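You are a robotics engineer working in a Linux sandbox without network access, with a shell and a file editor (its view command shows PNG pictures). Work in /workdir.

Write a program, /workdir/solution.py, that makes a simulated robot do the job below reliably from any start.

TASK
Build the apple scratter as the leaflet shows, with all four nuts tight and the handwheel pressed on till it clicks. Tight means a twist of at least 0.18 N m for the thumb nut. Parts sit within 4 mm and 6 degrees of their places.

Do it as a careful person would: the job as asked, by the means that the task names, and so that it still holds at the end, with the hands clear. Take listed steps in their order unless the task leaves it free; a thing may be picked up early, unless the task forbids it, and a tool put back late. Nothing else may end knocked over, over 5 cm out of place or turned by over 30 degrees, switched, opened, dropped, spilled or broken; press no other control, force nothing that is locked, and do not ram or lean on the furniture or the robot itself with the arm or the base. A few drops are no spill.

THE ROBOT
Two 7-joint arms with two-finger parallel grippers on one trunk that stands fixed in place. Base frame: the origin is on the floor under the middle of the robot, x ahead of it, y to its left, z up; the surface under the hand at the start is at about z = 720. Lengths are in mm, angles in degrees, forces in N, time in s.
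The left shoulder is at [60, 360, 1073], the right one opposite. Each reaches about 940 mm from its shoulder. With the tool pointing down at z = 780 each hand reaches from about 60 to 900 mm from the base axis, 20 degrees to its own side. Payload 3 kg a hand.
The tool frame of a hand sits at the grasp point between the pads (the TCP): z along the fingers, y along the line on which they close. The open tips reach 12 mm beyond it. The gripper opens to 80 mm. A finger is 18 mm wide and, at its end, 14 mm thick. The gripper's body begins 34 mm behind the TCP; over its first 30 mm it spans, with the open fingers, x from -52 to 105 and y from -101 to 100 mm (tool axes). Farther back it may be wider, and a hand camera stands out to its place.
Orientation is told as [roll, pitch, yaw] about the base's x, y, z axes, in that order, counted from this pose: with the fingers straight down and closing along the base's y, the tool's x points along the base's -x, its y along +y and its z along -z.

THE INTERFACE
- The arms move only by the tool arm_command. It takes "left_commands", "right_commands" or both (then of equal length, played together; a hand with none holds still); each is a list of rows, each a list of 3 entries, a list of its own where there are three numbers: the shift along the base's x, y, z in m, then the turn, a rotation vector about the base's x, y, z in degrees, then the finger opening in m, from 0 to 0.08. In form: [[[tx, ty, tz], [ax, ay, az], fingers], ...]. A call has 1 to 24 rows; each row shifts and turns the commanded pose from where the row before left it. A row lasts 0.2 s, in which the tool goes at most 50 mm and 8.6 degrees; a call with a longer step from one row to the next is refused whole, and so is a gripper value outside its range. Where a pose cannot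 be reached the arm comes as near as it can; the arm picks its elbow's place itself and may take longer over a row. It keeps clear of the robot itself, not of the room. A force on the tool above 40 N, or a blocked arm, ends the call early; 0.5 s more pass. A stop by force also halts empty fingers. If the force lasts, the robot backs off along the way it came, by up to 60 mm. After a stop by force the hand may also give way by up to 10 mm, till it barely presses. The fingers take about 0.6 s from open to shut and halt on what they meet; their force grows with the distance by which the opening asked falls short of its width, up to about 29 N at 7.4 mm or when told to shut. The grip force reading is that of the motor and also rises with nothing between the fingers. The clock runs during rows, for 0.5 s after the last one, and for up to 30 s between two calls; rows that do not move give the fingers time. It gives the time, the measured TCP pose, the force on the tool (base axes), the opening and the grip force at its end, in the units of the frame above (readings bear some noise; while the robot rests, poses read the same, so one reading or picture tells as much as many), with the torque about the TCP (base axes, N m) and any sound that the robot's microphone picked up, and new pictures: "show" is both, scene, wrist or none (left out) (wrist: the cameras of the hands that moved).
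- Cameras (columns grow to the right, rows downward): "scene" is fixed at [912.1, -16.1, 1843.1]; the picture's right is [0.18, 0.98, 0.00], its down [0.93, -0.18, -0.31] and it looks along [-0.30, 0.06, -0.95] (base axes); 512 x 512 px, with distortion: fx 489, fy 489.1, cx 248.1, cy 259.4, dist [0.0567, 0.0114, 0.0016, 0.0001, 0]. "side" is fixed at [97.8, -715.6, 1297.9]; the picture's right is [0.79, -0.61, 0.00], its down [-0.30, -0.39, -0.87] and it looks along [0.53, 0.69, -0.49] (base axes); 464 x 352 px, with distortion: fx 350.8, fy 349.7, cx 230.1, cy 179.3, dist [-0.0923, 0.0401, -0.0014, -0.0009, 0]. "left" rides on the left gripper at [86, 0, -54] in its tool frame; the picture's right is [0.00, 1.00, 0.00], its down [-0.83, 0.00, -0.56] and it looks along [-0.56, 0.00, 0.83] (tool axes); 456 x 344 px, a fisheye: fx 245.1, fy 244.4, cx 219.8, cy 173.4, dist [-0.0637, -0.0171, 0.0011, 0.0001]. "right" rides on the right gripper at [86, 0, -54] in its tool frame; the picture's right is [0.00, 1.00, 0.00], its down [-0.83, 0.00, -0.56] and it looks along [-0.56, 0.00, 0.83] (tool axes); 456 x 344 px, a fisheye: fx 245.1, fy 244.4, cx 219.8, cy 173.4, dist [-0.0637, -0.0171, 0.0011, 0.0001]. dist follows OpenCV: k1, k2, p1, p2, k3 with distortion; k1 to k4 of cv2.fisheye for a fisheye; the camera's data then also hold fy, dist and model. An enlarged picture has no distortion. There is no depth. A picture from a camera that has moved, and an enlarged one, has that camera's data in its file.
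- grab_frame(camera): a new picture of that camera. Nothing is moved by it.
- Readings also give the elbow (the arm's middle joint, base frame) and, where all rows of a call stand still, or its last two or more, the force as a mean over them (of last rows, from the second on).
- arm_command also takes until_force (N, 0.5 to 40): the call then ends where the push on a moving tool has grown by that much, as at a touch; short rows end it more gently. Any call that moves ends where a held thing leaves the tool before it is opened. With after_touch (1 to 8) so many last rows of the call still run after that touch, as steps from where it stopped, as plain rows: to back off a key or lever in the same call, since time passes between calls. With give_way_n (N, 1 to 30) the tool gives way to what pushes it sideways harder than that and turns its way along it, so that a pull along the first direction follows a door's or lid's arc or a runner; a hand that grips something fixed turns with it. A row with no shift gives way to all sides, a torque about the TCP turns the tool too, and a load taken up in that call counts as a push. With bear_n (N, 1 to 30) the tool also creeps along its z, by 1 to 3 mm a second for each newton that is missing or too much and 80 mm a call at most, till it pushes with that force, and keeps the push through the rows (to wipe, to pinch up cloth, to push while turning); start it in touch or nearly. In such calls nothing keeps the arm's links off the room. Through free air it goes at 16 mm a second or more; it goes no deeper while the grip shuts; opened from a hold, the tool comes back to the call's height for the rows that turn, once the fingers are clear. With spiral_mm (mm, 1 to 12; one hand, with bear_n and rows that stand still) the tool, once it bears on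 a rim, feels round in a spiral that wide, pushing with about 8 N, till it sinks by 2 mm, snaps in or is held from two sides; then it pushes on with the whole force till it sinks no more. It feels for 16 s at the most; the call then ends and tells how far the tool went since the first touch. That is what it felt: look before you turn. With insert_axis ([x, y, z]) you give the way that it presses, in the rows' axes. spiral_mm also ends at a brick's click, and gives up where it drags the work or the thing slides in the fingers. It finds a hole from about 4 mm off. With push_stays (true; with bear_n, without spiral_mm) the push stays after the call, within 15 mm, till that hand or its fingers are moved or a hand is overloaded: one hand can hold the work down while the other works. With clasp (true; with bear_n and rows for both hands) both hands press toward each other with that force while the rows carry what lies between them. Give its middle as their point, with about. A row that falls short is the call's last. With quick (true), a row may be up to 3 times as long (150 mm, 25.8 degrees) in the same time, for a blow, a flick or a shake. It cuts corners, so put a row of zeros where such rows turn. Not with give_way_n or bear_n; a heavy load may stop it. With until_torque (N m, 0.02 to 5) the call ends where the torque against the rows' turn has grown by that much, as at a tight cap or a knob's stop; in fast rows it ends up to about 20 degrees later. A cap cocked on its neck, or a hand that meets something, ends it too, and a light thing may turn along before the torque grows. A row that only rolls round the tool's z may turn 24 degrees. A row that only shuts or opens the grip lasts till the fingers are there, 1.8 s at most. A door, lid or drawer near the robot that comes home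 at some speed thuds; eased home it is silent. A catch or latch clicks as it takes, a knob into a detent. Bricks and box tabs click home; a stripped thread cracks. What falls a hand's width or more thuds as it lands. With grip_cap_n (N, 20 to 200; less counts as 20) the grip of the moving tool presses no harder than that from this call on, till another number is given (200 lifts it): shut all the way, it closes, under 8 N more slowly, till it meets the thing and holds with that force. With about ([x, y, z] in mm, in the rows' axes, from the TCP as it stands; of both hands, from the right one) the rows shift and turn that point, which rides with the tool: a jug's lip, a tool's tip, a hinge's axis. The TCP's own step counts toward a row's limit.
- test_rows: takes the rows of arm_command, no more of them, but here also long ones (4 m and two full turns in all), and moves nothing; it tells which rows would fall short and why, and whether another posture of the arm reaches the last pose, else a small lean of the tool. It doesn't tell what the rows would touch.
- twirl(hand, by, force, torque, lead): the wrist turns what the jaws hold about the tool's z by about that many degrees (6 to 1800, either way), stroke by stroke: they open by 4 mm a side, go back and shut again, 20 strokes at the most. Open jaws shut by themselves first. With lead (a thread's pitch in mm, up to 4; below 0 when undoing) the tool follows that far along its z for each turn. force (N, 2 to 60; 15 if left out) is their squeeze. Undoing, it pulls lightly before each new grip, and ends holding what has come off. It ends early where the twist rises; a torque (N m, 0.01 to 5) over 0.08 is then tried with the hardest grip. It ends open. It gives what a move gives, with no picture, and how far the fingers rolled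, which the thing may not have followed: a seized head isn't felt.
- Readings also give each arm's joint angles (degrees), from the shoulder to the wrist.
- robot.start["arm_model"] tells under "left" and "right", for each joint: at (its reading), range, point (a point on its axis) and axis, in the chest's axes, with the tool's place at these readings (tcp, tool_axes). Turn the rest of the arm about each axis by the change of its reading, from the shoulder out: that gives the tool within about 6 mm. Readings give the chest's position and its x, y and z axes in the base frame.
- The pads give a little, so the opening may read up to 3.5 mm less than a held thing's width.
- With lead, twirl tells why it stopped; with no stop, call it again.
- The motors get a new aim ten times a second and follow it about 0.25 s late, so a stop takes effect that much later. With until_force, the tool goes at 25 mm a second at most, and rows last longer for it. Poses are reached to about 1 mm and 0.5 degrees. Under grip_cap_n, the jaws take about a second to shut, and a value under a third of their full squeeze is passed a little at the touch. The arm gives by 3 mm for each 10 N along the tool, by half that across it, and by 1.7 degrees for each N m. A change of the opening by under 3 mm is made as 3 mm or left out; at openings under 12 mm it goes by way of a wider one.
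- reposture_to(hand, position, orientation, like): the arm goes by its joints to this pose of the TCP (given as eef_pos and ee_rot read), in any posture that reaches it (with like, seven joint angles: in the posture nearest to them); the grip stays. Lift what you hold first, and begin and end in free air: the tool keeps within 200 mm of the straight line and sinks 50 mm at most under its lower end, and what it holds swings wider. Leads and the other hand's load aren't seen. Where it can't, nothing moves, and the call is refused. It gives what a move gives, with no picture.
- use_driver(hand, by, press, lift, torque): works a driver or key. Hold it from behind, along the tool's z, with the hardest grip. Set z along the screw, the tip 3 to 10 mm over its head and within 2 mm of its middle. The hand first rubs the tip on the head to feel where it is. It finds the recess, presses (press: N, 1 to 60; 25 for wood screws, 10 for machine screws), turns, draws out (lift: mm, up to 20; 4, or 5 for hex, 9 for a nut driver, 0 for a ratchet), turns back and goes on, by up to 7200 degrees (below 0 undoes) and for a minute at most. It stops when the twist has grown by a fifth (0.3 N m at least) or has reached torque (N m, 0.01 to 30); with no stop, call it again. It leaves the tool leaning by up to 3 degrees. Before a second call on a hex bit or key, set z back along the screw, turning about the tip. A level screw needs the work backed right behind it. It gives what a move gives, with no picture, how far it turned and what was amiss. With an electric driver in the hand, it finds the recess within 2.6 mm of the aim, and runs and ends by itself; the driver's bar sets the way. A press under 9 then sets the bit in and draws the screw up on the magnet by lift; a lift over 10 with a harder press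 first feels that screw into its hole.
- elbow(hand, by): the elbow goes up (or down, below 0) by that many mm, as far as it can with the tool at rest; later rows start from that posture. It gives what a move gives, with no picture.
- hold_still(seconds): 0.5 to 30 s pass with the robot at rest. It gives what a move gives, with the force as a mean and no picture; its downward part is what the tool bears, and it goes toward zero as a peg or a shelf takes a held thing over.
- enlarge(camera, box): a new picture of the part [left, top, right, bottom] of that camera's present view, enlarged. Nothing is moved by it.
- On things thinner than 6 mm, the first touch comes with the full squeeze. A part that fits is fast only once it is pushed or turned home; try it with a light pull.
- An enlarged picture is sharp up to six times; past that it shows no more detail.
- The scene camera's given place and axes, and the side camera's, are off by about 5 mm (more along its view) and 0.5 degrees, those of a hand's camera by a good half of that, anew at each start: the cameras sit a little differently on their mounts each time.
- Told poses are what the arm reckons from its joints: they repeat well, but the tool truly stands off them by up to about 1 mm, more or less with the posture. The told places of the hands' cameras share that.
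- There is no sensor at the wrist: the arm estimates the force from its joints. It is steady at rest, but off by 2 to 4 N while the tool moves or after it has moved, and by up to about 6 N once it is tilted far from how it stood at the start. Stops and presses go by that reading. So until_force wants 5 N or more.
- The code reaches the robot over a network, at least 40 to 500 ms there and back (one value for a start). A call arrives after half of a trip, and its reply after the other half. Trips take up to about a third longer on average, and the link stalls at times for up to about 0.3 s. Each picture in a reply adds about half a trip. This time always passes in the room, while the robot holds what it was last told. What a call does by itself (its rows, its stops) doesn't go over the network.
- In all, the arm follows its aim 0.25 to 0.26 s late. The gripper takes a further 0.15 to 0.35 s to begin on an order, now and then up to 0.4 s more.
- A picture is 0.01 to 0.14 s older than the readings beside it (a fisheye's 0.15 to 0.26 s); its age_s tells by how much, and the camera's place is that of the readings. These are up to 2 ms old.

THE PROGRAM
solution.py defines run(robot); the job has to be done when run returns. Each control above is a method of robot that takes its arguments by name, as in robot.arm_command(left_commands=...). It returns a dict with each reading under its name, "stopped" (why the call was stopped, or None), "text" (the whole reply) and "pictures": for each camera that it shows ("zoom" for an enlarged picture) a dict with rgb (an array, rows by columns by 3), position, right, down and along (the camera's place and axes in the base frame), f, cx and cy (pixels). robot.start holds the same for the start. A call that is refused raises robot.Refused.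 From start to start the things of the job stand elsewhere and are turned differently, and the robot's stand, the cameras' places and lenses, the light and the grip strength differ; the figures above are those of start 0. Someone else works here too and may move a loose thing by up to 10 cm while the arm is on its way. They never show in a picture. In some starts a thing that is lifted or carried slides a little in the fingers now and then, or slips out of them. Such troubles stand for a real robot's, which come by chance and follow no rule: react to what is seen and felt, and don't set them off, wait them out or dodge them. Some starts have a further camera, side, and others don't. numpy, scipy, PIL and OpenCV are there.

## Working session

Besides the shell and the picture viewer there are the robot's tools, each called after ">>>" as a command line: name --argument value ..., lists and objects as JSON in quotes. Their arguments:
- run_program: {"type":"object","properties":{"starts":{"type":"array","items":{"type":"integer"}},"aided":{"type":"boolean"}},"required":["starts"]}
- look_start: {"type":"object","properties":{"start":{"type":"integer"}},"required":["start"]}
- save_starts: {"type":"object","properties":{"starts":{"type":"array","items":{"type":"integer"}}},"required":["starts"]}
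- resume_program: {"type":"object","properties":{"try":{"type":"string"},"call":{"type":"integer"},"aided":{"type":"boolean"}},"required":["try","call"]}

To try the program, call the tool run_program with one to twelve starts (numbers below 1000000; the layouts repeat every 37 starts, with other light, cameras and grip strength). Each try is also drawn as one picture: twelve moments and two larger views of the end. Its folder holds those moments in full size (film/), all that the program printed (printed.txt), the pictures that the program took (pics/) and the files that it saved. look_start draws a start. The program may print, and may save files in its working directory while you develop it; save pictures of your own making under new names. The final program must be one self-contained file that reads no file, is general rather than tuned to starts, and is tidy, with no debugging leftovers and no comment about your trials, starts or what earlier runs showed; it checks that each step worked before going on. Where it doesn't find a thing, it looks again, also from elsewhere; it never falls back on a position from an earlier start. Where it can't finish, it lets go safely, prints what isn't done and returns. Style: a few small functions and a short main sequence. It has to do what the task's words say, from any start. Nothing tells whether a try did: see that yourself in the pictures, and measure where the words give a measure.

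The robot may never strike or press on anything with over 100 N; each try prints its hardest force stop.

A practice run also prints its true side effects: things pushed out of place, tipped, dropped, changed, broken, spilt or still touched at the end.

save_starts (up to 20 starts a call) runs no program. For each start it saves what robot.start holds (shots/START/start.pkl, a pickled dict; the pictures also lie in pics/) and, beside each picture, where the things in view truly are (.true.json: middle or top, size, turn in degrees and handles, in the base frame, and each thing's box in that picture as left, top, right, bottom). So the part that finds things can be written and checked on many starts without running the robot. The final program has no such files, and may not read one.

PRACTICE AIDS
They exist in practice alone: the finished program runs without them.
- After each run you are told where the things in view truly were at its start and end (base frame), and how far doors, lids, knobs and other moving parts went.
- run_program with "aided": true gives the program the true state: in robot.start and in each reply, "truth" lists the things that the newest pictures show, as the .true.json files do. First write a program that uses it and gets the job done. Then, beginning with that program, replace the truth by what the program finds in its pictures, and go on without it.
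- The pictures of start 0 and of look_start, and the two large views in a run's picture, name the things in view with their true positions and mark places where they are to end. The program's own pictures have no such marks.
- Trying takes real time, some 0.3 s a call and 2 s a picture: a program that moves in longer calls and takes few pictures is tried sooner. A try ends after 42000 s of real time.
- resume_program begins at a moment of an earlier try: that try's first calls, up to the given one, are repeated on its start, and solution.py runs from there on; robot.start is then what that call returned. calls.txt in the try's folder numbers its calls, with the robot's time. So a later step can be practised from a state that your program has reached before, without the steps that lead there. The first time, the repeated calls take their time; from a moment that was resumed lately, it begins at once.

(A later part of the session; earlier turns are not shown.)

```bash
cd /workdir; cat dev/j_main.py dev/xlog.py dev/xdrop.py dev/xres.py; cat /tmp/d8.py /tmp/g1.py /tmp/s3.py
```

```text
# ---------------------------------------------------------------- the job

def carry_out(arms, bench, move):
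    arm, kind = alone(arms, move.arm), move.part.kind
    if move.hold is None:
        return drag(bench, move)
    if kind == 'hopper' and move.seat is not None:  # once in the hand it will hide the scratter
        travel(arm, bench, raised(move.goal, 26) @ move.hold.pose)
        size_up(arm, bench)
    pick(bench, move)
    if kind == 'wheel' and move.part.pose[2, 2] < 0:
        return hand_over(arms, bench, arm)
    if move.seat is None:
        return lay_down(arm, bench, move.goal)
    insert(arm, bench, move.seat)
    if kind == 'nut':
        start_nut(arm, bench, move.seat)
    elif kind == 'wheel':
        press_wheel(arms, arm, bench)
        leave(arm)
    else:
        leave(arm)
        confirm(arm, bench, kind, move.seat)
    bench.built.append((kind, move.seat))


def build(arms, bench):
    for _ in range(3 * len(STEPS)):
        if bench.thread is not None:
            tighten(arms, bench)
        elif len(bench.built) < len(STEPS):
            carry_out(arms, bench, next_move(arms, bench))


def put_back(arm, bench):
    """Puts what the hand still holds back where it came from, or else down where it is."""
    try:
        check_grip(arm)
        withdraw(arm, 0)
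        lay_down(arm, bench, arm.load.home)
    finally:
        if arm.load:
            arm.go(raised(arm.tool, TABLE - arm.tool[2, 3]), pace=5, until_force=8)
            release(arm)


def clear_hands(arms, bench):
    for arm in sorted(arms, key=lambda arm: arm.load is not None):
        with contextlib.suppress(Trouble, arm.link.robot.Refused):
            if arm.load:
                put_back(arm, bench)
        with contextlib.suppress(Trouble, arm.link.robot.Refused):
            park(arm)


def run(robot):
    link, bench = Link(robot), None
    arms, done, stalls = [Arm(link, name) for name in HANDS], 0, 0
    while done < len(STEPS) and stalls < 15:
        try:
            if bench:
                survey(arms, bench, stalls)
            bench = bench or first_survey(arms)
            build(arms, bench)
        except (Trouble, robot.Refused) as trouble:
            print('Trouble:', trouble)
            if bench:
                bench.mishap = max(arms, key=lambda arm: arm.off(arm.parking)).tool[:2, 3]
        clear_hands(arms, bench)
        stalls += 1
        if bench and bench.thread is not None:
            bench.built.pop()
            bench.thread = None
        if bench and len(bench.built) > done:
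            done, stalls = len(bench.built), 0
    print('Not done: ' + ', '.join(STEPS[done:]) if STEPS[done:] else 'The scratter is built.')


import pickle, time, sys, traceback
import warnings; warnings.simplefilter('ignore')
np.set_printoptions(suppress=True,precision=2,linewidth=220)
_log=open('log.txt','w',buffering=1); _S=dict(n=0,calls=0,t=0,link=None,arms=None,bench=None)
def log(*a): print(f'[{_S["calls"]} {_S["t"]:.0f}s]',*a,file=_log)
def show(m): return '(%.1f %.1f %.1f | %.1f %.1f %.1f)'%(*m[:3,3],*Rotation.from_matrix(m[:3,:3]).as_euler('xyz',degrees=True))
def draw(view,items,others=(),label=''):
    im=(255*(view.rgb[:,:,::-1]/255)**.75).astype(np.uint8).copy()
    for e in gather([view],items,others,2):
        w=e.nearest(np.zeros(e.count),max(0.4,e.pixel))[1]
        for q,k in zip(view.project(e.points),w):
            cv2.circle(im,(int(q[0]*16),int(q[1]*16)),12,(255,255,0) if k>.4 else (255,0,255),-1,cv2.LINE_AA,4)
    cv2.putText(im,label,(3,14),0,.45,(0,255,255))
    return im
_call=Link.call
def _logged(self,name,**a):
    try: r=_call(self,name,**a)
    except self.robot.Refused as e: log('REFUSED',name,str(e)[:200]); raise
    _S['calls']+=1; _S['t']=r.get('time_s',_S['t'])
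    if 'bear_n' in a: h='left' if 'left_commands' in a else 'right'; log('      BEAR',r.get(h+'_eef_pos'),r.get(h+'_force'),' '.join(l for l in r['text'].split('\n') if 'first touch' in l or 'spiral' in l)[:260])
    if name not in('enlarge','test_rows') and (r.get('stopped') or r.get('heard')):
        h='left' if 'left_commands' in a or a.get('hand')=='left' else 'right'
        log('     ',name,'in',[f.name for f in traceback.extract_stack()[-5:-1] if f.name not in('send','go','w')][-2:],'STOP',str(r.get('stopped'))[:160],'heard',r.get('heard'),'F',r.get(h+'_force'),'T',r.get(h+'_ft_torque'),'at',r.get(h+'_eef_pos'))
    if name=='test_rows' and 'every row' not in r['text']: log('      test_rows',r['text'][:200])
    return r
Link.call=_logged
_refine=refine
def refine(views,items,others=(),mounts=(),rounds=(1.0,0.5)):
    before=[i.pose.copy() for i in items]
    _refine(views,items,others,mounts,rounds)
    f=sys._getframe(1); who=f.f_code.co_name
    if who in('fit_turned','best_fit','judged','fit_tumbled'): return
    if who=='feel':
        L=f.f_locals
        if (L['x'],L['z'])!=SLIDES[-1][0]: return
        items=[L['item'] if L['item'].match>L['best'].match+L['margin'] else L['best']]; before=[L['tool']]; who+=' gap %.1f'%L['arm'].read('finger_gap')
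    if who=='sight': before=[single(f.f_locals['part'].kind,f.f_locals['part'].pose,FLAT).pose]
    if who=='size_up': who='aim'; before=[f.f_locals['bench'].base,before[-1]]
    _S['n']+=1
    log(f'   #{_S["n"]} {who}',*[f'{as_step(inv(b)@i.pose)} m={i.match:.2f}/{i.seen:.2f}' for b,i in zip(before,items)],*[as_step(m.pose) for m in mounts])
    if len(views)==1: cv2.imwrite(f'd{_S["n"]:03d}.jpg',draw(views[0],items[-1:] if who.startswith('feel') else items,others,f'{_S["n"]} {who}'),[1,88])
def _wrap(name,before=None,after=None):
    real=globals()[name]
    def w(*a,**k):
        if before: before(*a,**k)
        try: r=real(*a,**k)
        except Trouble as e:
            if not getattr(e,'seen',0): e.seen=1; log('TROUBLE in',name,e); _state()
            raise
        if after: after(r,*a,**k)
        return r
    globals()[name]=w
def _state():
    b,arms=_S['bench'],_S['arms']
    if b: pickle.dump(dict(base=b.base,built=b.built,thread=b.thread,loose=[(p.kind,p.pose) for p in b.loose],fixed=[(p.kind,p.pose) for p in b.fixed],mounts=[a.mount_error.pose for a in arms],shifts=[a.shifts for a in arms],openings=[a.opening for a in arms]),open(f'state_{_S["calls"]}.pkl','wb'))
def _co(arms,bench,m):
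    _S.update(arms=arms,bench=bench); _state()
    if m.hold is None: return log(f'DRAG {m.part.kind} {m.arm.name} score {m.score:.1f} from {show(m.part.pose)} tool {show(m.tool@DOWN)} to {show(m.goal)}')
    log(f'{"FIT" if m.seat is not None else "STAGE"} {m.part.kind} {m.arm.name} score {m.score:.1f} from {show(m.part.pose)} tool {show(m.tool@DOWN)} open {m.hold.opening:.0f} l{m.hold.lean:.0f} o{m.hold.aside:.0f} c{m.hold.cant:.0f} t{m.hold.turn} to {show(m.goal)}')
_wrap('carry_out',_co)
_wrap('tighten',lambda arms,b:(_state(),log('TIGHTEN',b.built[-1][1][:2,3],[window(a,b,b.built[-1][1]) for a in arms])))
_wrap('nut_height',after=lambda r,*a:log('      height %.2f'%r))
_wrap('off_seat',after=lambda r,arm,b,seat:log('      off seat',as_step(inv(b.base@seat)@arm.tool@arm.load.grip),'F',arm.read('force')))
_wrap('close_in',after=lambda r,arms,d:log('      close_in',d,[round(float(np.dot(a.read('force'),a.way)),1) for a in arms]))
def _fl(b):
    _S['bench']=b; log('FOUND',b.missing(),'built',len(b.built),'base',show(b.base),' '.join(f'{p.kind}({p.pose[0,3]:.0f},{p.pose[1,3]:.0f},{heading(p.pose):.0f})' for p in b.loose+b.fixed))
def _keep(views): return [dict(picture={**v.lens,'rgb':np.uint8(v.rgb)},mount=v.mount_error.pose,own=[w for _,w in v.own],shares=v.shares and len(views)<4 and {k:np.uint8(255*s) for k,s in v.shares.items()}) for v in views]
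_wrap('first_survey',lambda arms:_S.update(arms=arms),after=lambda r,arms:_fl(r))
_wrap('survey',after=lambda r,arms,b,k:_fl(b))
def _gs(r,b,kind,views):
    _S['bench']=b; _state(); log('GUESSES',kind,' '.join(f'{g.score:.2f}({g.place[0,3]:.0f},{g.place[1,3]:.0f},{g.place[2,3]-TABLE:.0f},{tilt(g.look.rest):.0f})' for g in r[:7]))
    pickle.dump(_keep(views),open(f'views_{_S["calls"]}.pkl','wb'))
_wrap('guesses',after=_gs)
def _bf(r,b,kind,gs,views):
    log('BEST',kind,show(r.where),'m=%.2f/%.2f'%(r.match,r.seen)); pickle.dump(_keep(views),open(f'close_{_S["calls"]}.pkl','wb'))
    ims=[cv2.resize(draw(v,[r],b.bodies(),kind),(340,340)) for v in views]; cv2.imwrite(f'best_{_S["calls"]}.jpg',np.hstack(ims))
_wrap('best_fit',after=_bf)
_st=Arm.straighten
def _st2(self):
    j=self.read('joint angles')[2]; t=self.tool; _st(self)
    if abs(j)>25 and t[2,3]<1000 or abs(self.read('joint angles')[2])>10 or self.off(t)>5: log('      drift %.0f -> %.0f'%(j,self.read('joint angles')[2]),'z %.0f'%t[2,3],np.round(self.read('joint angles')),self.posture(t).joints.round())
Arm.straighten=_st2
for _n in ('next_move','lay_down','park','travel','pick','drag'): _wrap(_n)
_run=run
def run(robot):
    t=time.process_time()
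    try: _run(robot)
    except Exception as e: log('CRASH',traceback.format_exc()); print('CRASH',repr(e)[:100])
    log('END cpu %.0f'%(time.process_time()-t))


RATE=dict(dish=.2,cheek=.35,bush=.25,board=.25,drum=.6,rail=.25,hopper=.3,nut=.2,wheel=.3)
_rng=None; _dropped=collections.Counter()
_travel=travel
def travel(arm,bench,goal):
    global _rng
    if _rng is None: _rng=np.random.default_rng(int(abs(bench.base[0,3]*7+bench.base[1,3]*13)))
    k=arm.load and arm.load.kind
    if not k or _dropped[k] or _S["t"]>3300 or _rng.random()>RATE[k] or any(f.name=='put_back' for f in traceback.extract_stack()): return _travel(arm,bench,goal)
    _dropped[k]+=1
    router=Router(arm,bench); poses=[arm.tool]
    for p in router.best(arm.tool,goal): poses+=arm.path(poses[-1],p,router.pace)
    n=int(min(len(poses)-3,_rng.integers(2,22))); n=max(n,1)
    rows=arm.rows(poses[1:n+3])
    for r in rows[-2:]: r[2]=min(80,arm.load.gap+12)/1000
    arm.link.call('arm_command',**{arm.name+'_commands':rows}); arm.opening=min(80,arm.load.gap+12)
    log('SLIP',k,n,show(poses[n]@arm.load.grip)); print('SLIP',k,flush=True)
    arm.link.call('hold_still',seconds=1); arm.opening=0; arm.load=None
    raise Trouble('harness slip')


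def resumed(robot):
    name=open('/tmp/res.txt').read().strip(); st=pickle.load(open(f'/workdir/runs/{name}.pkl','rb'))
    s0=pickle.load(open(f'/workdir/shots/{name.split("/")[0].split("start")[1]}/start.pkl','rb'))
    class R:
        start={**s0,**{k:v for k,v in robot.start.items() if k!='pictures'}}
        def __getattr__(s,k): return getattr(robot,k)
    link=Link(R()); link.call('hold_still',seconds=0.5); arms=[Arm(link,n) for n in HANDS]
    for a,m,s,o in zip(arms,st['mounts'],st['shifts'],st['openings']): a.mount_error.pose,a.shifts,a.opening=m,s,o
    b=Bench(st['base'],st['built'],[Part(*p) for p in st['loose']],[Part(*p) for p in st['fixed']]); b.thread=st['thread']
    _S.update(arms=arms,bench=b); return arms,b
def run(robot):
    arms,bench=resumed(robot)
    for k in range(4):
        try:
            if bench.missing(): survey(arms,bench,k)
            w=[p for p in bench.loose if p.kind=='wheel']
            if not w: break
            w=w[0]; print('WHEEL',show(w.pose))
            if tilt(w.pose)<10: break
            move=best_fetching(arms,bench,w)
            carry_out(arms,bench,laid_out(arms,bench,move,bench)[1] if move.score>0 else best_drag(arms,bench,w))
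        except (Trouble,robot.Refused) as e: print('Trouble:',e)
        except Exception: print(traceback.format_exc()); break
        clear_hands(arms,bench)
exec(open('/tmp/p6.py').read()); exec(open('/tmp/g1.py').read())
import warnings; warnings.simplefilter('ignore')
CASES=(('028_start3','cheek',9999),('028_start6','cheek',9999),('028_start20','nut',161),('028_start20','nut',9999),('028_start13','nut',228),('028_start11','wheel',1490),('028_start11','wheel',9999),('028_start18','board',9999),('028_start4','cheek',502),('028_start8','board',687),('028_start18','cheek',1242))
def odd(b,kind): return max((p for p in b.loose if p.kind==kind),key=lambda p:tilt(p.pose))
if sys.argv[0].endswith('d8.py'):
  for run,kind,n in CASES:
    b=state(last(run,'state',n)); p=odd(b,kind); t=time.time()
    print(run,len(b.built),kind,show(p.pose),'fit %.1f'%best_fitting(arms,b,[p]).score,'fetch %.1f'%best_fetching(arms,b,p).score,'drag %.1f'%best_drag(arms,b,p).score,'shifts',len(clear_shifts(arms,b,p)),'touches',len(touches(p)),[(q.kind,*map(int,q.pose[:2,3])) for q in b.things(p) if np.linalg.norm((q.pose-p.pose)[:2,3])<170][:7],'%.0fs'%(time.time()-t))
exec(open('/workdir/dev/dv.py').read()); exec(open('/workdir/dev/xtruth.py').read())
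def views_of(f):
    out=[]
    for v in pickle.load(open(f,'rb')):
        m=Item([],v['mount'],np.zeros(6)); w=View(v['picture'],m,80); w.rgb=np.float32(v['picture']['rgb']); w.shares={k:np.float32(s)/255 for k,s in v['shares'].items()} if v.get('shares') else None; out.append(w)
    return out
def state(f):
    st=pickle.load(open(f,'rb')); b=Bench(st['base'],st['built'],[Part(*p) for p in st['loose']],[Part(*p) for p in st['fixed']]); return b
def last(run,what,n=10**9):
    return max((f for f in glob.glob(f'/workdir/runs/{run}/{what}_*.pkl') if int(f[:-4].split('_')[-1])<=n),key=lambda f:int(f[:-4].split('_')[-1]))
if sys.argv[0].endswith('g1.py'):
  for run,kind in (('022_start57','dish'),('022_start37','wheel'),('022_start40','nut')):
    b=state(last(run,'state')); v=views_of(last(run,'views'))
    if kind=='nut': print([p.pose[:2,3].round() for p in b.loose if p.kind=='nut']); b.loose=[p for p in b.loose if p.kind!='nut' or p.pose[0,3]<750]
    else: b.loose=[p for p in b.loose if p.kind!=kind]
    t=time.time(); G=guesses(b,kind,v); print(run,kind,len(v),f'{time.time()-t:.0f}s',' '.join(f'{g.score:.2f}({g.place[0,3]:.0f},{g.place[1,3]:.0f},{g.place[2,3]-TABLE:.0f},{tilt(g.look.rest):.0f})' for g in G[:8]))
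    if G:
        near=[g for g in G if np.linalg.norm(g.place[:2,3]-G[0].place[:2,3])<15+.6*SHAPES[kind].size]; t=time.time()
        vv=sorted(v,key=lambda w:-trust(w,G[0].place[None,:3,3])[0])[:4]
        r=best_fit(b,kind,near,vv); print('   ',show(r.where),show(inv(b.base)@r.where),'%.2f/%.2f'%(r.match,r.seen),f'{time.time()-t:.0f}s')
def pics_of(run):
    calls=[int(l.split()[0]) for l in open(f'/workdir/runs/{run}/calls.txt') if 'grab_frame' in l or 'enlarge' in l]
    files=sorted((f for f in glob.glob(f'/workdir/runs/{run}/pics/*.png') if not f.split('/')[-1].startswith('000_')),key=lambda f:int(f.split('/')[-1].split('_')[0]))
    assert len(calls)==len(files),(len(calls),len(files))
    return dict(zip(calls,files))
def view_at(f,mount,shift,gap):
    p=load(f); p['position']=p['position']-shift; return View(p,mount,gap)
import re,glob,sys
for f in sorted(glob.glob(f'/workdir/runs/{sys.argv[1]}_start*/log.txt')):
    L=open(f).read().split('\n'); run=f.split('/')[-2].split('start')[1]
    for i,l in enumerate(L):
        if 'TROUBLE' in l and 'no way' not in l:
            mv=[x for x in L[:i] if re.search(r'\] (FIT|STAGE|DRAG|TIGHTEN)',x)][-1:]
            mv=re.sub(r'tool \(.*?\) |score |open ','',mv[0].split('] ',1)[1]) if mv else ''
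            mv=re.sub(r'\.\d','',re.sub(r' to \(.*','',mv))
            at=re.search(r' at (\[.*\])',L[i-1]); nxt=[]
            for x in L[i+1:]:
                if 'FOUND' in x: break
                if 'BEST' in x: nxt.append(re.sub(r'(\d)\.\d(?=[ )])',r'\1',x.split('BEST ')[1]))
            print(run,l.split()[0][1:],mv[:80],'|',l.split('TROUBLE in ')[1][:44].replace(' hand was stopped: stopped in row',' LOST'),at and re.sub(r'\.\d','',at[1]),'->',*nxt)
```

```bash
cd /workdir; for s in 201 206 208 209; do echo == $s; grep -n "BEST cheek\|SLIP cheek\|FIT cheek\|STAGE cheek\|DRAG cheek" runs/035_start$s/log.txt | cut -c1-230 | head -14; done; ls runs/035_start201 | grep -v '^d[0-9]' | head -50
```

```text
== 201
19:[104 199s] FIT cheek left score 7.2 from (572.3 98.7 719.6 | 0.0 -0.0 -86.9) tool (595.3 100.0 807.6 | 0.0 0.0 -176.9) open 30 l0 o0 c0 t0 to (359.3 -111.4 739.5 | 0.0 0.0 -114.6)
32:[139 264s] FIT cheek right score 6.5 from (582.7 159.2 719.2 | -0.0 -0.0 89.9) tool (605.7 159.1 807.2 | -0.0 0.0 179.9) open 30 l0 o0 c0 t0 to (410.3 -2.7 739.5 | 0.0 0.0 65.3)
35:[157 303s] SLIP cheek 14 (491.0 67.1 789.9 | 0.2 0.0 74.4)
40:[197 386s] BEST cheek (530.8 70.1 730.3 | -110.8 -90.0 0.0) m=0.83/1.10
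42:[197 386s] DRAG cheek left score 5.4 from (530.8 70.1 730.3 | -110.8 -90.0 0.0) tool (582.1 56.0 754.7 | -0.0 30.0 -60.0) to (553.3 31.2 730.3 | -110.8 -90.0 0.0)
47:[208 437s] STAGE cheek right score 7.8 from (558.2 38.0 730.0 | -111.3 -90.0 0.0) tool (572.5 74.6 739.0 | 0.0 0.0 -21.3) open 80 l0 o0 c0 t90 to (324.6 -515.4 815.0 | -90.0 0.0 -45.0)
56:[263 552s] BEST cheek (549.5 42.4 730.0 | -111.3 -90.0 0.0) m=0.84/1.12
58:[263 552s] STAGE cheek right score 7.7 from (549.5 42.4 730.0 | -111.3 -90.0 0.0) tool (563.7 79.0 739.0 | -0.0 -0.0 -21.3) open 80 l0 o0 c0 t90 to (324.6 -515.4 815.0 | -90.0 0.0 -45.0)
65:[290 615s] FIT cheek right score 6.6 from (323.6 -513.9 815.0 | -90.0 -0.0 -46.2) tool (387.1 -453.0 838.0 | -175.2 90.0 -131.4) open 30 l0 o0 c0 t0 to (409.7 -1.6 739.9 | 0.0 0.0 65.6)
== 206
15:[103 231s] STAGE cheek right score 9.8 from (562.4 23.1 720.5 | 0.0 -0.0 -80.2) tool (588.0 27.5 809.8 | -0.0 10.0 9.8) open 30 l10 o0 c0 t0 to (460.0 -460.0 720.0 | 0.0 0.0 180.0)
18:[113 256s] SLIP cheek 16 (422.5 14.6 879.4 | 2.5 -0.6 -98.8)
23:[157 354s] BEST cheek (326.3 37.6 730.3 | 95.0 -90.0 0.0) m=0.52/1.24
68:[372 814s] FIT cheek right score 8.0 from (534.3 108.4 720.5 | -0.0 0.0 95.5) tool (557.2 110.6 808.5 | 0.0 0.0 -174.5) open 30 l0 o0 c0 t0 to (585.2 -40.1 741.5 | 0.0 0.0 90.2)
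75:[432 940s] BEST cheek (536.5 107.4 721.6 | -0.0 0.0 95.7) m=0.85/1.66
77:[432 940s] FIT cheek right score 8.0 from (536.5 107.4 721.6 | -0.0 0.0 95.7) tool (559.4 109.7 809.6 | 0.0 0.0 -174.3) open 30 l0 o0 c0 t0 to (585.2 -39.4 741.5 | 0.0 0.0 90.1)
84:[486 1076s] BEST cheek (583.1 -39.2 742.1 | 0.0 0.0 90.2) m=0.79/1.74
86:[486 1076s] DRAG cheek right score 1.4 from (326.3 37.6 730.3 | 95.0 -90.0 0.0) tool (253.3 -57.1 754.7 | 0.0 42.0 60.0) to (499.5 137.6 730.3 | 95.0 -90.0 0.0)
92:[536 1195s] BEST cheek (330.9 38.0 730.3 | 95.3 -90.0 0.0) m=0.51/1.31
94:[536 1195s] DRAG cheek right score 1.4 from (330.9 38.0 730.3 | 95.3 -90.0 0.0) tool (264.0 -57.2 754.7 | 0.0 42.0 60.0) to (504.1 138.0 730.3 | 95.3 -90.0 0.0)
104:[586 1342s] BEST cheek (469.0 125.4 731.5 | 100.2 -90.0 0.0) m=0.83/1.15
106:[586 1342s] STAGE cheek right score 6.0 from (469.0 125.4 731.5 | 100.2 -90.0 0.0) tool (475.9 86.7 740.5 | -0.0 -0.0 10.2) open 80 l0 o0 c0 t90 to (350.0 -520.0 815.0 | 90.0 -0.0 90.0)
113:[616 1420s] FIT cheek right score 4.5 from (350.3 -519.8 815.1 | 90.0 -0.0 90.0) tool (438.3 -519.8 838.1 | 114.1 90.0 114.1) open 30 l0 o0 c0 t0 to (584.6 -159.4 741.5 | 0.0 0.0 -89.7)
== 208
82:[441 996s] FIT cheek right score 9.2 from (609.2 111.2 719.5 | 0.0 0.0 -90.7) tool (632.2 110.9 807.5 | -0.0 0.0 179.3) open 30 l0 o0 c0 t0 to (651.5 53.4 738.5 | 0.0 0.0 90.4)
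86:[460 1040s] SLIP cheek 20 (642.5 7.3 903.1 | -0.3 0.0 -164.8)
90:[500 1116s] BEST cheek (648.8 104.3 744.6 | 15.7 0.5 179.3) m=0.84/1.51
92:[500 1116s] FIT cheek right score 8.8 from (648.8 104.3 744.6 | 15.7 0.5 179.3) tool (648.1 106.0 835.5 | -0.5 15.7 89.2) open 30 l0 o0 c0 t0 to (651.9 53.1 738.7 | 0.0 0.0 90.3)
104:[538 1210s] FIT cheek left score 7.6 from (641.4 200.4 719.2 | -0.0 -0.0 82.6) tool (664.2 197.4 807.2 | -0.0 0.0 172.6) open 30 l0 o0 c0 t0 to (652.2 -66.5 738.5 | 0.0 0.0 -89.8)
109:[586 1312s] BEST cheek (651.9 213.5 723.1 | -0.1 29.0 99.3) m=0.87/1.54
111:[586 1312s] STAGE cheek left score 5.2 from (651.9 213.5 723.1 | -0.1 29.0 99.3) tool (673.3 261.4 802.1 | -30.5 17.4 -0.6) open 30 l20 o0 c0 t0 to (660.0 440.0 720.0 | 0.0 0.0 90.0)
116:[638 1446s] BEST cheek (664.1 163.3 728.7 | 0.4 -76.6 -76.7) m=0.83/1.07
118:[638 1446s] DRAG cheek right score 4.7 from (664.1 163.3 728.7 | 0.4 -76.6 -76.7) tool (581.4 188.3 761.3 | 0.0 15.0 -60.0) to (568.9 108.3 728.7 | 0.4 -76.6 -76.7)
128:[690 1600s] BEST cheek (594.8 125.2 730.0 | -75.4 -90.0 0.0) m=0.85/1.19
130:[690 1600s] DRAG cheek right score 5.7 from (594.8 125.2 730.0 | -75.4 -90.0 0.0) tool (546.9 156.3 753.4 | -0.0 15.0 60.0) to (555.8 102.7 730.0 | -75.4 -90.0 0.0)
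141:[724 1717s] DRAG cheek right score 5.7 from (557.0 105.2 729.7 | -75.3 -90.0 0.0) tool (496.9 136.2 753.1 | -0.0 15.0 60.0) to (450.7 76.7 729.7 | -75.3 -90.0 0.0)
151:[778 1856s] BEST cheek (499.2 89.2 730.0 | -75.3 -90.0 0.0) m=0.86/1.27
153:[778 1856s] STAGE cheek right score 7.4 from (499.2 89.2 730.0 | -75.3 -90.0 0.0) tool (489.2 127.2 739.0 | -0.0 -0.0 14.7) open 80 l0 o0 c0 t90 to (460.0 130.0 815.0 | -90.0 0.0 180.0)
== 209
57:[296 630s] FIT cheek right score 9.2 from (563.0 191.8 719.7 | 0.0 0.0 -89.4) tool (586.0 192.0 807.7 | -0.0 0.0 -179.4) open 30 l0 o0 c0 t0 to (582.3 135.0 739.3 | 0.0 0.0 90.3)
70:[346 728s] FIT cheek left score 4.5 from (519.6 250.8 719.3 | 0.0 -0.0 90.9) tool (542.6 251.1 807.3 | -0.0 -0.0 -179.1) open 30 l0 o0 c0 t0 to (583.1 15.2 738.6 | 0.0 0.0 -90.0)
79:[397 813s] FIT cheek left score 2.8 from (519.7 250.1 719.3 | 0.0 -0.0 90.9) tool (496.7 249.8 807.3 | 0.0 0.0 0.9) open 30 l0 o0 c0 t0 to (583.2 16.2 739.0 | 0.0 0.0 -90.0)
83:[412 844s] SLIP cheek 14 (469.9 215.0 903.9 | -0.1 -0.1 63.3)
88:[449 926s] BEST cheek (533.0 190.8 729.8 | -94.4 -90.0 0.0) m=0.76/1.22
90:[449 926s] DRAG cheek right score 5.8 from (533.0 190.8 729.8 | -94.4 -90.0 0.0) tool (469.8 223.1 753.2 | 0.0 15.0 75.0) to (489.5 179.2 729.8 | -94.4 -90.0 0.0)
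101:[507 1073s] BEST cheek (519.0 187.6 730.0 | -93.6 -90.0 0.0) m=0.76/1.35
103:[507 1073s] DRAG cheek right score 5.9 from (519.0 187.6 730.0 | -93.6 -90.0 0.0) tool (433.2 214.6 751.5 | 0.0 -0.0 75.0) to (475.5 175.9 730.0 | -93.6 -90.0 0.0)
115:[544 1194s] DRAG cheek left score 5.7 from (477.9 176.0 729.6 | -93.6 -90.0 0.0) tool (428.7 228.5 753.0 | 0.0 15.0 -15.0) to (402.9 176.0 729.6 | -93.6 -90.0 0.0)
124:[598 1325s] BEST cheek (459.7 176.8 730.2 | -93.2 -90.0 0.0) m=0.77/1.38
126:[598 1325s] STAGE cheek left score 2.4 from (459.7 176.8 730.2 | -93.2 -90.0 0.0) tool (461.9 216.0 739.2 | -0.0 -0.0 -3.2) open 80 l0 o0 c0 t90 to (395.4 335.4 815.0 | -90.0 0.0 135.0)
132:[627 1396s] FIT cheek left score 7.8 from (395.4 334.8 815.0 | -90.0 -0.0 135.0) tool (333.2 272.6 838.0 | -51.0 90.0 173.9) open 30 l0 o0 c0 t0 to (583.5 15.7 739.1 | 0.0 0.0 -89.9)
best_197.jpg
best_263.jpg
best_775.jpg
calls.txt
close_197.pkl
close_263.pkl
close_775.pkl
film
film.png
log.txt
pics
printed.txt
solution.py
state_1026.pkl
state_104.pkl
state_1060.pkl
state_1170.pkl
state_1206.pkl
state_1308.pkl
state_1345.pkl
state_139.pkl
state_1440.pkl
state_1477.pkl
state_158.pkl
state_1593.pkl
state_1629.pkl
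state_1745.pkl
state_1780.pkl
state_183.pkl
state_1898.pkl
state_1934.pkl
state_197.pkl
state_2033.pkl
state_2069.pkl
state_208.pkl
state_2167.pkl
state_2203.pkl
state_225.pkl
state_2315.pkl
state_2350.pkl
state_2454.pkl
state_2490.pkl
state_251.pkl
state_2611.pkl
state_263.pkl
state_290.pkl
state_334.pkl
state_367.pkl
state_406.pkl
state_518.pkl
```

```bash
cd /workdir; python3 -c "
import cv2,numpy as np
fs=['runs/035_start201/best_197.jpg','runs/035_start201/best_263.jpg','runs/035_start206/best_586.jpg','runs/035_start208/best_778.jpg','runs/035_start209/best_598.jpg']
ims=[cv2.imread(f) for f in fs]; print([None if i is None else i.shape for i in ims])
cv2.imwrite('/tmp/m.jpg',np.vstack([i for i in ims if i is not None]))"
```

```text
[(340, 1020, 3), (340, 1020, 3), (340, 1020, 3), (340, 1020, 3), (340, 1020, 3)]
```

View /tmp/m.jpg

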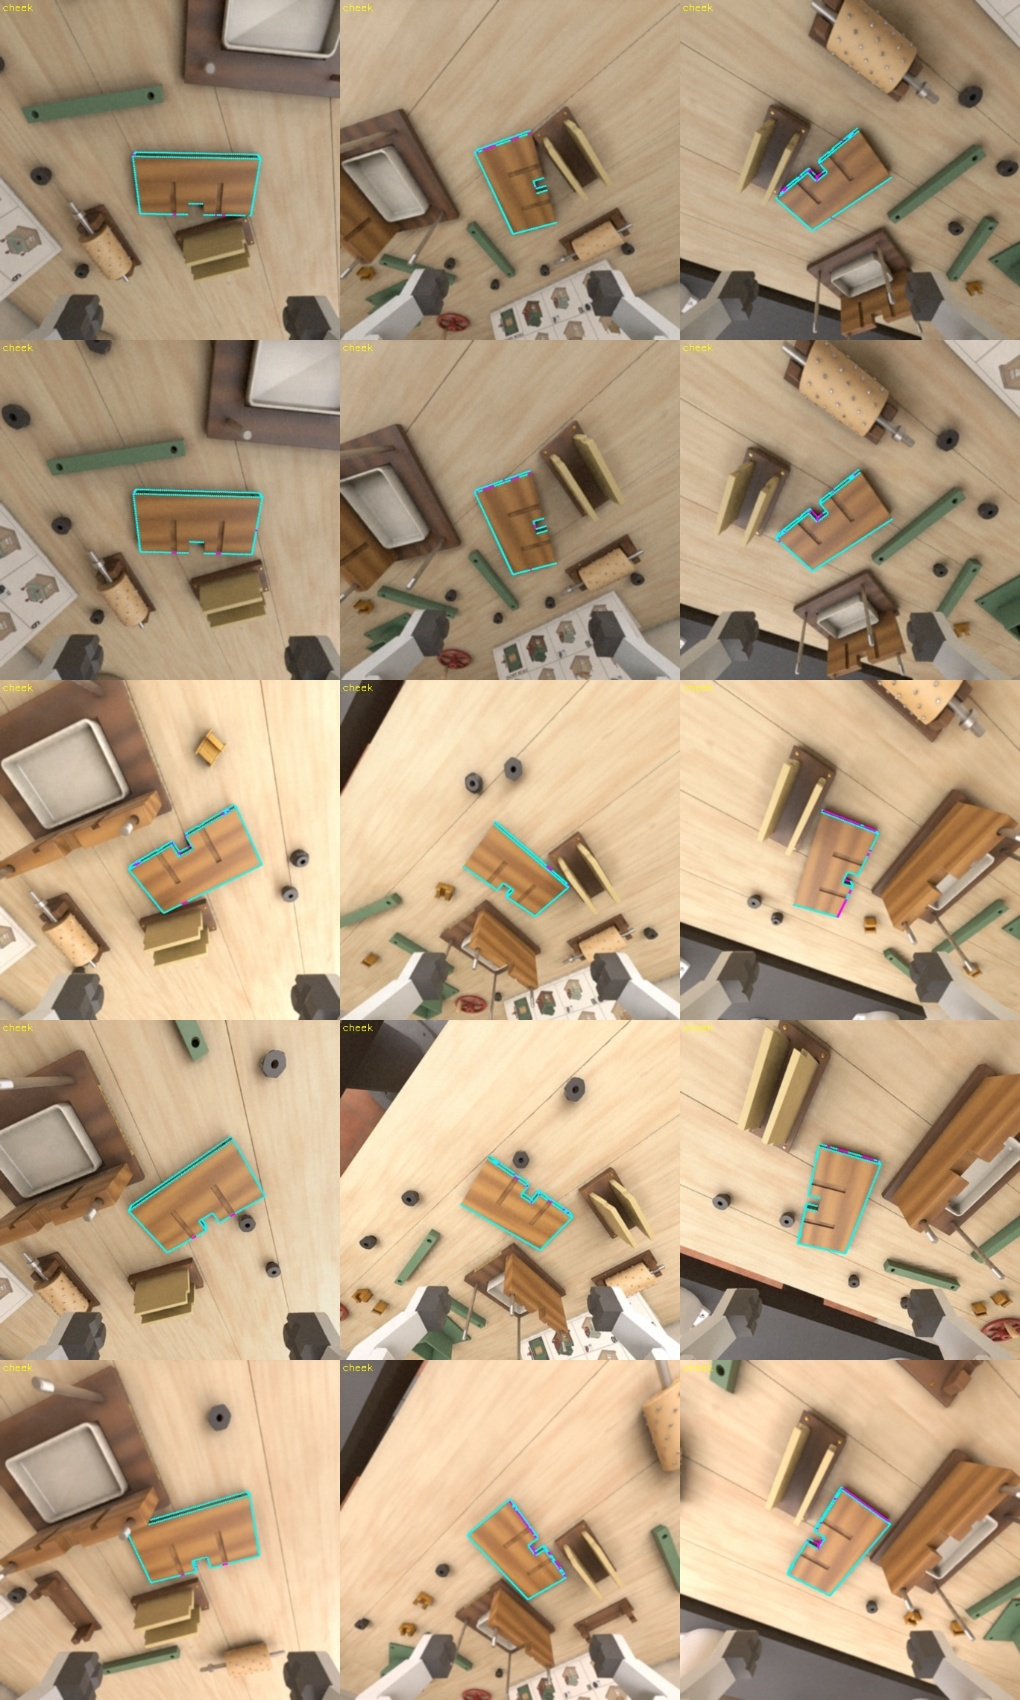

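```bash
cd /workdir; cat dev/dv.py | head -40; cat /tmp/p6.py | head -30; grep -l "BEST cheek" runs/0[23]*/log.txt | wc -l; grep -h "BEST cheek" runs/0[23]*/log.txt | wc -l; ls runs/*/close_*.pkl | wc -l; ls runs/*/views_*.pkl | wc -l; df -h /workdir | tail -1
```

```text
import glob,pickle,json,sys,time,os
for _f in sorted(glob.glob('/workdir/dev/[a-w]_*.py')): exec(compile(open(_f).read(),_f,'exec'))
np.set_printoptions(suppress=True,precision=2,linewidth=200)
def load(f):
    if f.endswith('.pkl'): return pickle.load(open(f,'rb'))
    p={k:(np.array(v) if isinstance(v,list) else v) for k,v in json.load(open(f[:-4]+'.json')).items()}
    p['rgb']=cv2.imread(f)[:,:,::-1]; return p
def tile(ims,cols,out='/tmp/a.png'):
    H=max(i.shape[0] for i in ims);W=max(i.shape[1] for i in ims)
    o=np.zeros((H*((len(ims)+cols-1)//cols),W*cols,3),np.uint8)
    for k,i in enumerate(ims): o[k//cols*H:k//cols*H+i.shape[0],k%cols*W:k%cols*W+i.shape[1]]=i
    cv2.imwrite(out,o)
def draw(view,items,others=(),scale=1,label='',gamma=0.75):
    im=(255*(view.rgb[:,:,::-1]/255)**gamma).astype(np.uint8).copy()
    if scale!=1: im=cv2.resize(im,None,fx=scale,fy=scale,interpolation=cv2.INTER_CUBIC)
    for e in gather([view],items,others,2):
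        w=e.nearest(np.zeros(e.count),max(0.4,e.pixel))[1]
        for q,k in zip((view.project(e.points)+.5)*scale-.5,w):
            cv2.circle(im,(int(q[0]*16),int(q[1]*16)),14,(255,255,0) if k>.4 else (255,0,255),-1,cv2.LINE_AA,4)
    cv2.putText(im,label,(3,14),0,.45,(0,255,255))
    return im
def ortho(view,frame,half,size=540,grid=10,label='',gamma=0.7):
    s=size/(2*half); u=(np.arange(size)+.5)/s-half
    U,V=np.meshgrid(u,-u)
    im=view.sample(carry(frame,np.dstack([U,V,0*U])))[:,:,::-1]
    im=np.clip(255*(im/255.)**gamma,0,255).astype(np.uint8).copy()
    for g in np.arange(-(half//grid)*grid,half+1,grid):
        for g2 in np.arange(-(half//grid)*grid,half+1,grid):
            cv2.circle(im,(int((g+half)*s),int((g2+half)*s)),1,(255,255,0) if g and g2 else (255,0,255),-1)
        if g%(2*grid)==0:
            cv2.putText(im,'%d'%g,(int((g+half)*s)-8,size-3),0,.35,(0,255,255)); cv2.putText(im,'%d'%g,(0,int((half-g)*s)+3),0,.35,(0,255,255))
    cv2.putText(im,label,(30,14),0,.5,(0,0,255))
    return im
def show(m): return '(%.1f %.1f %.1f | %.2f %.2f %.2f)'%(*m[:3,3],*Rotation.from_matrix(m[:3,:3]).as_euler('xyz',degrees=True))
exec(open('/workdir/dev/dv.py').read()); exec(open('/workdir/dev/xtruth.py').read())
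arms=fake_arms()
def desc(m):
    h=m.hold
    if h is None: return f'DRAG {m.part.kind}({m.part.pose[0,3]:.0f},{m.part.pose[1,3]:.0f}){m.arm.name[0]} {m.score:.1f} by {(m.goal-m.part.pose)[:2,3].round()} tool {show(m.tool@DOWN)}'
    return f'{m.part.kind}({m.part.pose[0,3]:.0f},{m.part.pose[1,3]:.0f}){m.arm.name[0]} {m.score:.1f}'+''.join(f' {k}{v:.0f}' for k,v in (('l',h.lean),('o',h.aside),('c',h.cant),('t',h.turn)) if v)+(' spoke' if h.width==7.4 else '')
def plan(b,moves=None):
    t=time.time(); line=''; n=0; worst=0
    try:
      while len(b.built)<16 and n<30:
        t1=time.time(); m=next_move(arms,b); n+=1; worst=max(worst,time.time()-t1)
        b.loose.remove(m.part)
        if moves is not None: moves.append((m._replace(arm=m.arm.name),b.copy()))
        if m.seat is None:
            b.loose.append(Part(m.part.kind,settled(m.part.shape,m.goal))); line+=f' @{len(b.built)}[{desc(m)}]' if m.score<5 or len(b.built) or m.hold is None else f' {m.part.kind[0]}'
        else:
            b.built.append((m.part.kind,m.seat))
            if m.score<2: line+=f' FIT[{desc(m)}]'
    except Trouble as e: line+=f' TROUBLE {e}'
    return line+f' {time.time()-t:.0f}s/{worst:.0f}'
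if __name__=='__main__' and sys.argv[0].endswith('p6.py'):
  for i in map(int,sys.argv[1:]):
    moves=[]; print(i,plan(bench_of(i),moves),flush=True)
    pickle.dump([(m.arm,m.part.kind,m.part.pose,m.hold and tuple(m.hold),m.tool,m.goal,m.seat,b.base,b.built,[(p.kind,p.pose) for p in b.loose],[(p.kind,p.pose) for p in b.fixed]) for m,b in moves],open(f'/tmp/moves{i}.pkl','wb'))
27
130
618
673
/dev/vda        252G   11G   71G  14% /
```

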